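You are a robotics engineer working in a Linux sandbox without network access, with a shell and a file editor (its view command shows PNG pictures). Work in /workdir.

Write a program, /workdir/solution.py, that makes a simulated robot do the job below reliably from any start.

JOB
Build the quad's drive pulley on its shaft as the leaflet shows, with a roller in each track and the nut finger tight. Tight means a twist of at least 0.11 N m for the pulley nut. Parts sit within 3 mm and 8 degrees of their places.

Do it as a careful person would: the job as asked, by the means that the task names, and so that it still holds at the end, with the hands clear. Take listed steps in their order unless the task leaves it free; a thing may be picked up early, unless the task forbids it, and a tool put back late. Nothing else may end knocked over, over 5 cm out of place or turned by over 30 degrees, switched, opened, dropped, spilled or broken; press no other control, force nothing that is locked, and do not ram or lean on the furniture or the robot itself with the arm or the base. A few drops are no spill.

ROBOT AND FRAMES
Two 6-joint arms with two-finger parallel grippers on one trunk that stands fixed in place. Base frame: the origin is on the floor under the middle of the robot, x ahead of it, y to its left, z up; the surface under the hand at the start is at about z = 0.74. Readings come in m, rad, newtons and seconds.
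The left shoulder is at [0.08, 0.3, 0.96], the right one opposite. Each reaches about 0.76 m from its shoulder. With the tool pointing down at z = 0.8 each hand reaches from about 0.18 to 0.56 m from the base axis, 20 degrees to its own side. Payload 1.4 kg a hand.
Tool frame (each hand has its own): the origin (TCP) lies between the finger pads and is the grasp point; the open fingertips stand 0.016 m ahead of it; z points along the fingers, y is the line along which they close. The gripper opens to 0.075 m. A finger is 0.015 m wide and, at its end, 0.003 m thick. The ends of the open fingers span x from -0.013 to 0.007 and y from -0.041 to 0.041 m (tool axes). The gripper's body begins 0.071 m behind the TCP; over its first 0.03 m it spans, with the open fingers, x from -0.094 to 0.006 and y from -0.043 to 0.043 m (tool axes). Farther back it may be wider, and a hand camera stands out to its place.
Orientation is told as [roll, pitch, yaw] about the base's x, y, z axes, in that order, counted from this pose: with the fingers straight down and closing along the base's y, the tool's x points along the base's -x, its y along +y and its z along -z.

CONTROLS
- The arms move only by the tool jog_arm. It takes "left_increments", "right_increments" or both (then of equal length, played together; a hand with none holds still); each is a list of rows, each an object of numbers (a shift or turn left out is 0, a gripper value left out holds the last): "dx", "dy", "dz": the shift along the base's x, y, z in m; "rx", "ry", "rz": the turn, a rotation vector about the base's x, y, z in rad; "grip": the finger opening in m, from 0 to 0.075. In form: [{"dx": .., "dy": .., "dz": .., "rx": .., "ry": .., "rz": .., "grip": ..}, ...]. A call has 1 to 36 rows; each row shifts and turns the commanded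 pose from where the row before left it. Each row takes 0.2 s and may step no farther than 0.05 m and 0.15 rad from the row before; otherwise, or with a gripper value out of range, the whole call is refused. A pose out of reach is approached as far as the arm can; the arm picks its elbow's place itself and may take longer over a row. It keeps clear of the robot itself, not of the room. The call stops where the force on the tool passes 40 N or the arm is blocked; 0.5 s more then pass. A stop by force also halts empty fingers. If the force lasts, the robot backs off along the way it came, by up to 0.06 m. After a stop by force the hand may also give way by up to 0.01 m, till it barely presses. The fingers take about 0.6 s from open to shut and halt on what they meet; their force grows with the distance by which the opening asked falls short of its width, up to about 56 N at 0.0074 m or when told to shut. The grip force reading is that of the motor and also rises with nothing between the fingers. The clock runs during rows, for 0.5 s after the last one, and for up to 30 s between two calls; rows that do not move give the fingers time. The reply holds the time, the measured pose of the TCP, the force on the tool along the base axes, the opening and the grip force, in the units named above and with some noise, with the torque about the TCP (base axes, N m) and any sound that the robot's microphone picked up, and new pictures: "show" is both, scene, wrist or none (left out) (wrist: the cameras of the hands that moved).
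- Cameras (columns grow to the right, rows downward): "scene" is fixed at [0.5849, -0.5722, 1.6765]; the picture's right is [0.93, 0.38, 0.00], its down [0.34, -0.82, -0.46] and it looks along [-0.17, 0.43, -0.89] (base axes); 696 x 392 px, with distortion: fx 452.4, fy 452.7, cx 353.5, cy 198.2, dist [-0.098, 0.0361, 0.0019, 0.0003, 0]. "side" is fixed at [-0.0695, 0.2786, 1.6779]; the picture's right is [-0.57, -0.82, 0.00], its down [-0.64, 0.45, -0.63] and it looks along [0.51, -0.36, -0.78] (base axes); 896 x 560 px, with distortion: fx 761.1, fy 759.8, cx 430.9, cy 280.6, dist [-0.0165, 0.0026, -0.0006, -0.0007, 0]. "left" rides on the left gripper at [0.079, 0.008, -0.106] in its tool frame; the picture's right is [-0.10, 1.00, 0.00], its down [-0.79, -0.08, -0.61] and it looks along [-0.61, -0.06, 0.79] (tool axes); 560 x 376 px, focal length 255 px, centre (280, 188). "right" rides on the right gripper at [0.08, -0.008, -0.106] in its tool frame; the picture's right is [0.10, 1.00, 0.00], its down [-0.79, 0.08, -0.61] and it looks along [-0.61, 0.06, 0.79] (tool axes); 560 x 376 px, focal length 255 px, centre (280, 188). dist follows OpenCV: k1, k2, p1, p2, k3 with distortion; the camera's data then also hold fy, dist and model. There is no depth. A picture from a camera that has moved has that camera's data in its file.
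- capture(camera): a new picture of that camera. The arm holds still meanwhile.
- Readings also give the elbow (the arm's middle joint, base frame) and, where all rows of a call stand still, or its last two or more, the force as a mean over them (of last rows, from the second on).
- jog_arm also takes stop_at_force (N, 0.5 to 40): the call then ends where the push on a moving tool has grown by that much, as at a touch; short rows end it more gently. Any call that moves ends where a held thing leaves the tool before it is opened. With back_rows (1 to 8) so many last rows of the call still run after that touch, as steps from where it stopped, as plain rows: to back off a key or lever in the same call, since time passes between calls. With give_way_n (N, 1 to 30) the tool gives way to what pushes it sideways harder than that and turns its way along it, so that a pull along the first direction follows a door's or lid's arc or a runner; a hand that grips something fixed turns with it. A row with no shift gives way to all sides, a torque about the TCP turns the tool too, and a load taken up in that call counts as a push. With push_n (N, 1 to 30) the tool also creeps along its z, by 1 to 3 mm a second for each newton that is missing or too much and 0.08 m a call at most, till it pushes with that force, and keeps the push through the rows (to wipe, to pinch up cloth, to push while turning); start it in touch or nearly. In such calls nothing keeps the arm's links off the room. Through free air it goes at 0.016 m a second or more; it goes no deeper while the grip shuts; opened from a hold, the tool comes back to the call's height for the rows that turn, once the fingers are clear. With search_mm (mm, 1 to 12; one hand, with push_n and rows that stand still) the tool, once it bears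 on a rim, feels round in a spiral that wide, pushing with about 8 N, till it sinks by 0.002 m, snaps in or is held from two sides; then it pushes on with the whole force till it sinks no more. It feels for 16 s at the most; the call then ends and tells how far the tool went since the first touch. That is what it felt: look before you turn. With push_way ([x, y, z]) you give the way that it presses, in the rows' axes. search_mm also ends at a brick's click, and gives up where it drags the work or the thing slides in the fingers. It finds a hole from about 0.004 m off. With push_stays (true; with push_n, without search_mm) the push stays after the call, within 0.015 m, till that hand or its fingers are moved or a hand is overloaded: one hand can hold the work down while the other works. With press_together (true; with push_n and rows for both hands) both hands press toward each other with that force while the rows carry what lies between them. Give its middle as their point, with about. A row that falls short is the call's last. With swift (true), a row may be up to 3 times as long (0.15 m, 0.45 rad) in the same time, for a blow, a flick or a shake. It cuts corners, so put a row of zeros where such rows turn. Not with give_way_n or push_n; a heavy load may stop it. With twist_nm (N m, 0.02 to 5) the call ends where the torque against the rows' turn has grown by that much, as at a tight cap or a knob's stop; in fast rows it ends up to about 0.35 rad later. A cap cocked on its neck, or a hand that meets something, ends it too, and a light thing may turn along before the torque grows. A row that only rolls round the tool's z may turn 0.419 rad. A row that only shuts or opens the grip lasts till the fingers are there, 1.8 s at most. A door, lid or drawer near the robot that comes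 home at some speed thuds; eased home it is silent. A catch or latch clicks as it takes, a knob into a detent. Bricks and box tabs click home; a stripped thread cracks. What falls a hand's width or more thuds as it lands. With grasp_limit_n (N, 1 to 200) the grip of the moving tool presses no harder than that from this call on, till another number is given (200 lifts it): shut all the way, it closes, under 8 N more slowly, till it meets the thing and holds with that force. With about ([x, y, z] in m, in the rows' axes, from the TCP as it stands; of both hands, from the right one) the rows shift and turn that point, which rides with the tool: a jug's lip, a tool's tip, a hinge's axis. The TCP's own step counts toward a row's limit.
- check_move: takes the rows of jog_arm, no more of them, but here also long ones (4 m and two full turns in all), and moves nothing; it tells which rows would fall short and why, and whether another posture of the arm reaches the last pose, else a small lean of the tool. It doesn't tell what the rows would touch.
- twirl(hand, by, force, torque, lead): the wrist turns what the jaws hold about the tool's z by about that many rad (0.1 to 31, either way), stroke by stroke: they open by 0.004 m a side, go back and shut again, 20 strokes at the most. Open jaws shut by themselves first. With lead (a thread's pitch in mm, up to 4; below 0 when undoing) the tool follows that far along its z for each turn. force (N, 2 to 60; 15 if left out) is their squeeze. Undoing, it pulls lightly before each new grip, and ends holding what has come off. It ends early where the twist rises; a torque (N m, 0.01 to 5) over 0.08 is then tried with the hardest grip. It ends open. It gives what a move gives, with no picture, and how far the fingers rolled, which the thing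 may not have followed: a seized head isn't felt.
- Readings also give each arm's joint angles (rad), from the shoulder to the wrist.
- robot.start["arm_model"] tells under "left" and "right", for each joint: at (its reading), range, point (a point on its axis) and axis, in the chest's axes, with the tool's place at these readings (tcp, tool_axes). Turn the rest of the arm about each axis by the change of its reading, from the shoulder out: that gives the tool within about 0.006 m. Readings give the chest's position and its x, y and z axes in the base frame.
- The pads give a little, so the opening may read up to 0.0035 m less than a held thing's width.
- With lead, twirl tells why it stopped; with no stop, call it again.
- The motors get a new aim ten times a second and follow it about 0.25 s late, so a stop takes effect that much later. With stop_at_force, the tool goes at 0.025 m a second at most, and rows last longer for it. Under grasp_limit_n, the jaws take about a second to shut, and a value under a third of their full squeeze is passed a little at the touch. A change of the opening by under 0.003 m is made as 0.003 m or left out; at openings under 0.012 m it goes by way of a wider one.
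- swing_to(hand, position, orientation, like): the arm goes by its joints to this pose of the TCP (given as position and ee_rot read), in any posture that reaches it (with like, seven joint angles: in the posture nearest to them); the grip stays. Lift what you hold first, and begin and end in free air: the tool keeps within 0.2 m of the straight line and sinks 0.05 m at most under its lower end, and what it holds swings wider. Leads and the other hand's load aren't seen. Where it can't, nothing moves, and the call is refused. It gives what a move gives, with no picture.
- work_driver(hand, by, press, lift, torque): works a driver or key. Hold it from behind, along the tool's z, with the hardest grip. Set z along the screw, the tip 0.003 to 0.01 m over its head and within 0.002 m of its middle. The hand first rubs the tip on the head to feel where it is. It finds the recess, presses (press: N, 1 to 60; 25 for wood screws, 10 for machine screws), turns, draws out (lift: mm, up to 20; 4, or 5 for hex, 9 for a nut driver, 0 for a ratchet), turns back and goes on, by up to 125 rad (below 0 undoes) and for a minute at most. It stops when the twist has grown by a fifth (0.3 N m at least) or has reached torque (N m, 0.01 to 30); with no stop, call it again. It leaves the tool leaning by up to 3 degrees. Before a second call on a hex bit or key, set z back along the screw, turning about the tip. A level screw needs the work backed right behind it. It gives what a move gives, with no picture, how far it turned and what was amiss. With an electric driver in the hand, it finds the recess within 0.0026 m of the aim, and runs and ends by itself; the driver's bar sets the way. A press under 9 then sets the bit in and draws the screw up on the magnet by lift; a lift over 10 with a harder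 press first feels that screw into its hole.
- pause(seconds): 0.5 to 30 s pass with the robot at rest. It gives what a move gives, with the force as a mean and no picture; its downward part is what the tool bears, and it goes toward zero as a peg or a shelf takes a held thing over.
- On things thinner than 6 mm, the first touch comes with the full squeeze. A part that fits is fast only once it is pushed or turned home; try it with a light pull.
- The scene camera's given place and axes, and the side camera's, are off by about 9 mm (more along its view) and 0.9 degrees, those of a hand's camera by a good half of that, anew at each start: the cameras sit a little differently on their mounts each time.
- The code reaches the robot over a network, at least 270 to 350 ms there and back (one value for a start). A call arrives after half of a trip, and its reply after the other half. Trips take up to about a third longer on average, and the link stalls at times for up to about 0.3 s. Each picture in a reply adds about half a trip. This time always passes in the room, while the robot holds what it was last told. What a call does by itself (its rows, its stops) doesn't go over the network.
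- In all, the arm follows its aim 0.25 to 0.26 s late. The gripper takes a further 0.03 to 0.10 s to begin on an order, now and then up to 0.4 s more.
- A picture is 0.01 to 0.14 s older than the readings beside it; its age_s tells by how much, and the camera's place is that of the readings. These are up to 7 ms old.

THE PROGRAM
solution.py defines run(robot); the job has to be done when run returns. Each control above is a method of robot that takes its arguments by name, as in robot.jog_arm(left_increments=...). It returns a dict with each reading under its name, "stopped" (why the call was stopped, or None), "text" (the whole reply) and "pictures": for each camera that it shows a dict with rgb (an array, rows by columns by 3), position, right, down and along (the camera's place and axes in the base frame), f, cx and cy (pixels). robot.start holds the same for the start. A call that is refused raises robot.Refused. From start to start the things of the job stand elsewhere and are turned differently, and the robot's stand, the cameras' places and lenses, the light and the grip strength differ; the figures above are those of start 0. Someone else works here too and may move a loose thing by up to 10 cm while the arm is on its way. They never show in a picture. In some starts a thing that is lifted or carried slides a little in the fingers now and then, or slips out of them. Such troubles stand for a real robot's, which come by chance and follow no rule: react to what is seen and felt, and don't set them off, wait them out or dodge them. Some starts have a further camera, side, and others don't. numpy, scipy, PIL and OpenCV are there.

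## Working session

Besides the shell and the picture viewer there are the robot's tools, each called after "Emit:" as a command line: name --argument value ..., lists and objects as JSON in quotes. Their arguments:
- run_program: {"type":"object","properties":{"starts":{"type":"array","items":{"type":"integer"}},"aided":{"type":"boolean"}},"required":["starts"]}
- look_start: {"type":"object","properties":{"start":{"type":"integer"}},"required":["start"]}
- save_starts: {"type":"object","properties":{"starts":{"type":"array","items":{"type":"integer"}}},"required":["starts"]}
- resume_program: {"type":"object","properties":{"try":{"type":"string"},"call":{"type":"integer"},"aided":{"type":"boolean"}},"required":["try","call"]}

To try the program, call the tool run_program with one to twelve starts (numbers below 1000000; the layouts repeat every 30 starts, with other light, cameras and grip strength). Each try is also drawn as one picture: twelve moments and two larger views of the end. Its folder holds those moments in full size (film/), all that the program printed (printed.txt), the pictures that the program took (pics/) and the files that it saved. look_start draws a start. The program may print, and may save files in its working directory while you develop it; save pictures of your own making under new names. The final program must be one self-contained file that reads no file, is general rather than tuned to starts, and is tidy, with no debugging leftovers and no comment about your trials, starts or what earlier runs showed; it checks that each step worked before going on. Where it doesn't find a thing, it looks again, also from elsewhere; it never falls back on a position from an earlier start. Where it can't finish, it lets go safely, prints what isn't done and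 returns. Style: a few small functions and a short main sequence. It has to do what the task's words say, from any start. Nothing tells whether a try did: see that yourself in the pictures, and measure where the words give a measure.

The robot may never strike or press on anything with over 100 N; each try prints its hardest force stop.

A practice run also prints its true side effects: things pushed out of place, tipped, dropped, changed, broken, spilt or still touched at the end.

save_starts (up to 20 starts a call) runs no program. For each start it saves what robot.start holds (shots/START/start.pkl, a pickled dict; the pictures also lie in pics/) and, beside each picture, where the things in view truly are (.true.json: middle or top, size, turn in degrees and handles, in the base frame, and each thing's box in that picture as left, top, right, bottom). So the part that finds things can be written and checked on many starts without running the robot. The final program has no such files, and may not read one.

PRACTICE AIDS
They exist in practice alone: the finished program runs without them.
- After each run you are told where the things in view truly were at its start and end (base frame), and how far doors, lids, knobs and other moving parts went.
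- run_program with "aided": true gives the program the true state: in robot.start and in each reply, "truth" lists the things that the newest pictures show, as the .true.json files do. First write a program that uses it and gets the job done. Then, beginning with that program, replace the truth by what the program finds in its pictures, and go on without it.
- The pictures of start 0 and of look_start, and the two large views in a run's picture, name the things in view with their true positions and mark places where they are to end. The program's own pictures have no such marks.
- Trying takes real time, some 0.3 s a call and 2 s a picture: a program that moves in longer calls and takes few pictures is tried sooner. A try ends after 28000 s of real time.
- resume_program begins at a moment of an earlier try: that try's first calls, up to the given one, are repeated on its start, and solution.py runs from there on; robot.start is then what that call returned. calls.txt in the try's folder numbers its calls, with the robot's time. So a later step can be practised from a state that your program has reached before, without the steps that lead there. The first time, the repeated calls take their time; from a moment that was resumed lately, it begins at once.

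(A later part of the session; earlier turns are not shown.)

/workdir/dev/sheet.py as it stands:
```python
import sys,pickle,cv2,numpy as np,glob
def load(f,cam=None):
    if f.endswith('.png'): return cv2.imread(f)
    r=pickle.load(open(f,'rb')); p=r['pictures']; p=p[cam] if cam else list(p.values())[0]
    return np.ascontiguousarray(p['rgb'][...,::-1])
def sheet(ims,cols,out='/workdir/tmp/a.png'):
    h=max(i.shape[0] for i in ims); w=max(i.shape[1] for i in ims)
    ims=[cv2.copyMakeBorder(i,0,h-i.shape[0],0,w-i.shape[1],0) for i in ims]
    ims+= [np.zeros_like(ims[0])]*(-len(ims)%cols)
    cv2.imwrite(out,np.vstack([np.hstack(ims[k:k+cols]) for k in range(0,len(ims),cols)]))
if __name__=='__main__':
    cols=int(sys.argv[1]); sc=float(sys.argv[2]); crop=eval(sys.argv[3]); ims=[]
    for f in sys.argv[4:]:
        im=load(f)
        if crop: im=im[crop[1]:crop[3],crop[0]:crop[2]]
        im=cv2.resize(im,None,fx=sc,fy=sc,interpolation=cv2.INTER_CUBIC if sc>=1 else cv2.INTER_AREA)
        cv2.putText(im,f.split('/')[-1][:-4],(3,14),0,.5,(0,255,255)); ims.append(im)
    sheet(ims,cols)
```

```bash
cd /workdir && cat runs/013*/log.txt
```

```text
1 4s r travel d[208.7 367.7 -96.8] lag[-1.9 -0.0  2.0 -0.1  0.0  0.2] F[5.6 1.6 1.0] Tz0.02 g74.9 
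2 4s r travel d[  1.9  -0.0 -22.0] lag[ 1.0  0.6  1.4  0.2 -0.3  0.2] F[2.1 0.8 1.7] Tz0.01 g74.9 
3 6s r  d[ -1.0  -0.6 -31.4] lag[ 0.4  0.6 -0.1 -0.1 -0.0 -0.1] F[3.3 1.2 0.1] Tz0.04 g74.9 
0 6.8 [0.0 0.0 0.0] [-0.5 -0.6 -0.6] [-1.4 -1.2  4.4 -3.3 -0.7 -1.2]
0 7.8 [0.0 0.0 0.0] [-0.5 -0.6 -0.7] [-1.4 -1.1  4.7 -3.6 -0.7 -1.2]
0 8.8 [0.0 0.0 0.0] [-0.5 -0.6 -0.7] [-1.3 -0.3  3.1 -1.8 -0.2 -0.3]
 9.9 [0.0 0.5 0.0] [-0.5 -0.4 -0.8] [-0.8 -0.2  3.3 -2.1  0.0  0.2]
 10.9 [0.0 1.0 0.0] [-0.5  0.3 -0.7] [ 0.7 -0.2  3.0 -1.7  0.8  1.5]
 11.9 [0.0 1.5 0.0] [-0.5  0.3 -0.6] [ 0.7 -0.4  2.8 -1.4  0.8  1.5]
 12.9 [0.0 2.0 0.0] [-0.4  1.0 -1.2] [ 2.4  1.0  3.2 -3.1  1.6  3.0]
 13.9 [0.0 2.5 0.0] [-0.4  1.4 -1.2] [ 3.4  1.0  3.1 -3.0  2.2  3.9]
0 14.9 [0.0 2.5 0.0] [-0.4  1.5 -1.2] [ 3.6  1.2  2.8 -2.9  2.3  4.1]
 16.0 [0.0 2.0 0.0] [-0.4  1.5 -1.2] [ 3.6  1.2  2.8 -2.9  2.3  4.1]
 17.0 [0.0 1.5 0.0] [-0.4  1.2 -1.3] [ 2.9  1.1  3.3 -3.4  1.9  3.4]
 18.0 [0.0 1.0 0.0] [-0.3  0.6 -1.3] [ 1.7  1.6  2.6 -3.1  2.3  4.1]
 19.0 [0.0 0.5 0.0] [-0.2  0.1 -1.7] [ 0.5  2.4  3.1 -4.4  1.7  3.1]
 20.0 [0.0 0.0 0.0] [-0.1  0.2 -1.6] [ 0.7  2.4  2.6 -3.9  1.8  3.3]
0 21.0 [0.0 0.0 0.0] [-0.1  0.2 -1.6] [ 0.7  2.4  2.6 -3.9  1.8  3.3]
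 22.0 [0.5 0.0 0.0] [-0.1  0.2 -1.6] [ 0.7  2.4  2.6 -3.9  1.8  3.3]
 23.1 [1.0 0.0 0.0] [ 0.5 -0.6 -2.1] [-1.8  5.9 -1.2 -2.8 -1.0  2.0]
 24.1 [1.5 0.0 0.0] [ 0.5 -0.2 -2.5] [-0.2  6.4 -0.3 -4.0  1.8  3.4]
 25.1 [2.0 0.0 0.0] [ 1.4 -0.3 -2.7] [-0.5 10.1 -5.2 -2.8  1.6  3.1]
 26.2 [2.5 0.0 0.0] [ 1.4 -0.3 -2.6] [-0.5 10.0 -5.4 -2.4  1.6  3.1]
0 27.2 [2.5 0.0 0.0] [ 1.4 -0.3 -2.6] [-0.5 10.0 -5.4 -2.4  1.6  3.1]
 28.2 [2.0 0.0 0.0] [ 1.5 -0.4 -2.6] [-0.6 10.3 -5.9 -2.2  1.6  3.0]
 29.3 [1.5 0.0 0.0] [ 1.5 -0.4 -2.6] [-0.6 10.3 -5.9 -2.2  1.6  3.0]
 30.3 [1.0 0.0 0.0] [ 1.5 -0.7 -2.2] [-1.4  8.4 -4.0 -4.3  1.3  2.2]
 31.3 [0.5 0.0 0.0] [ 0.6 -0.5 -3.2] [-0.9  8.7 -1.3 -4.4  1.4  2.7]
 32.3 [0.0 0.0 0.0] [ 0.5 -0.5 -3.4] [-0.8  8.7 -0.4 -5.2  1.4  2.8]
0 33.3 [0.0 0.0 0.0] [ 0.5 -0.5 -3.4] [-0.8  8.7 -0.4 -5.2  1.4  2.8]
 34.3 [0.0 0.0 2.0] [ 0.1  0.2 -3.2] [ 0.5  8.3 -1.3 -2.0  1.0  2.3]
 35.4 [0.0 0.0 4.0] [-1.3 -0.5 -3.7] [-0.8  7.4  0.6  2.1  1.1  3.1]
 36.4 [0.0 0.0 6.0] [-1.6 -0.5 -2.1] [-1.0  4.4 -1.4  7.1  0.0  1.2]
 37.4 [0.0 0.0 8.0] [-1.4 -0.4  0.4] [-0.7  1.7 -7.8 16.1  0.2  1.4]
 38.4 [ 0.0  0.0 10.0] [-1.1 -0.3  2.9] [ -0.5  -0.5 -14.8  25.4   0.3   1.6]
 39.4 [ 0.0  0.0 12.0] [-1.5 -0.4  3.5] [ -0.8  -1.2 -16.8  30.1   0.0   1.4]
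 40.4 [ 0.0  0.0 10.0] [-1.4  0.2  3.7] [  0.7  -2.6 -14.9  27.6   0.9   2.6]
 41.4 [0.0 0.0 8.0] [-1.0 -0.7  3.1] [ -1.4  -1.9 -12.8  22.8   0.9   2.5]
 42.5 [0.0 0.0 6.0] [ 0.4 -0.2  3.4] [ -0.3   0.6 -16.9  21.4   0.6   1.6]
 43.5 [0.0 0.0 4.0] [0.7 0.1 2.9] [  0.4  -0.4 -11.9  13.4   1.1   2.1]
 44.5 [0.0 0.0 2.0] [-0.1 -0.2  0.7] [ 0.0 -1.2 -1.1  2.4  2.0  3.5]
 45.5 [0.0 0.0 0.0] [-0.0 -0.8 -0.3] [-1.3  0.2  0.9 -1.1  1.3  2.3]
0 48.3 [0.0 0.0 0.0] [-0.2 -0.8 -0.3] [-1.4 -0.3  1.7 -1.3  1.3  2.2]
r 50.1 [0.0 2.0 0.0] [ 0.1  0.9 -0.8] [ 2.3  1.7  0.7 -2.3  1.6  2.8]
r 52.0 [0.0 0.0 0.0] [ 0.2 -0.3 -1.0] [-0.3  2.0  1.1 -3.0  1.8  3.2]
r 53.7 [2.0 0.0 0.0] [ 0.7 -0.2 -2.3] [-0.2  6.3 -0.5 -4.6  1.9  3.4]
r 55.6 [0.0 0.0 0.0] [ 0.5 -0.3 -2.3] [-0.3  5.8  0.3 -4.9  1.8  3.3]
```

```bash
cd /workdir && P=runs/011_start4/pics; python dev/sheet.py 2 3 "(140,0,430,215)" $P/030_left.png $P/034_left.png $P/133_left.png $P/181_left.png
```

```text
(no output)
```

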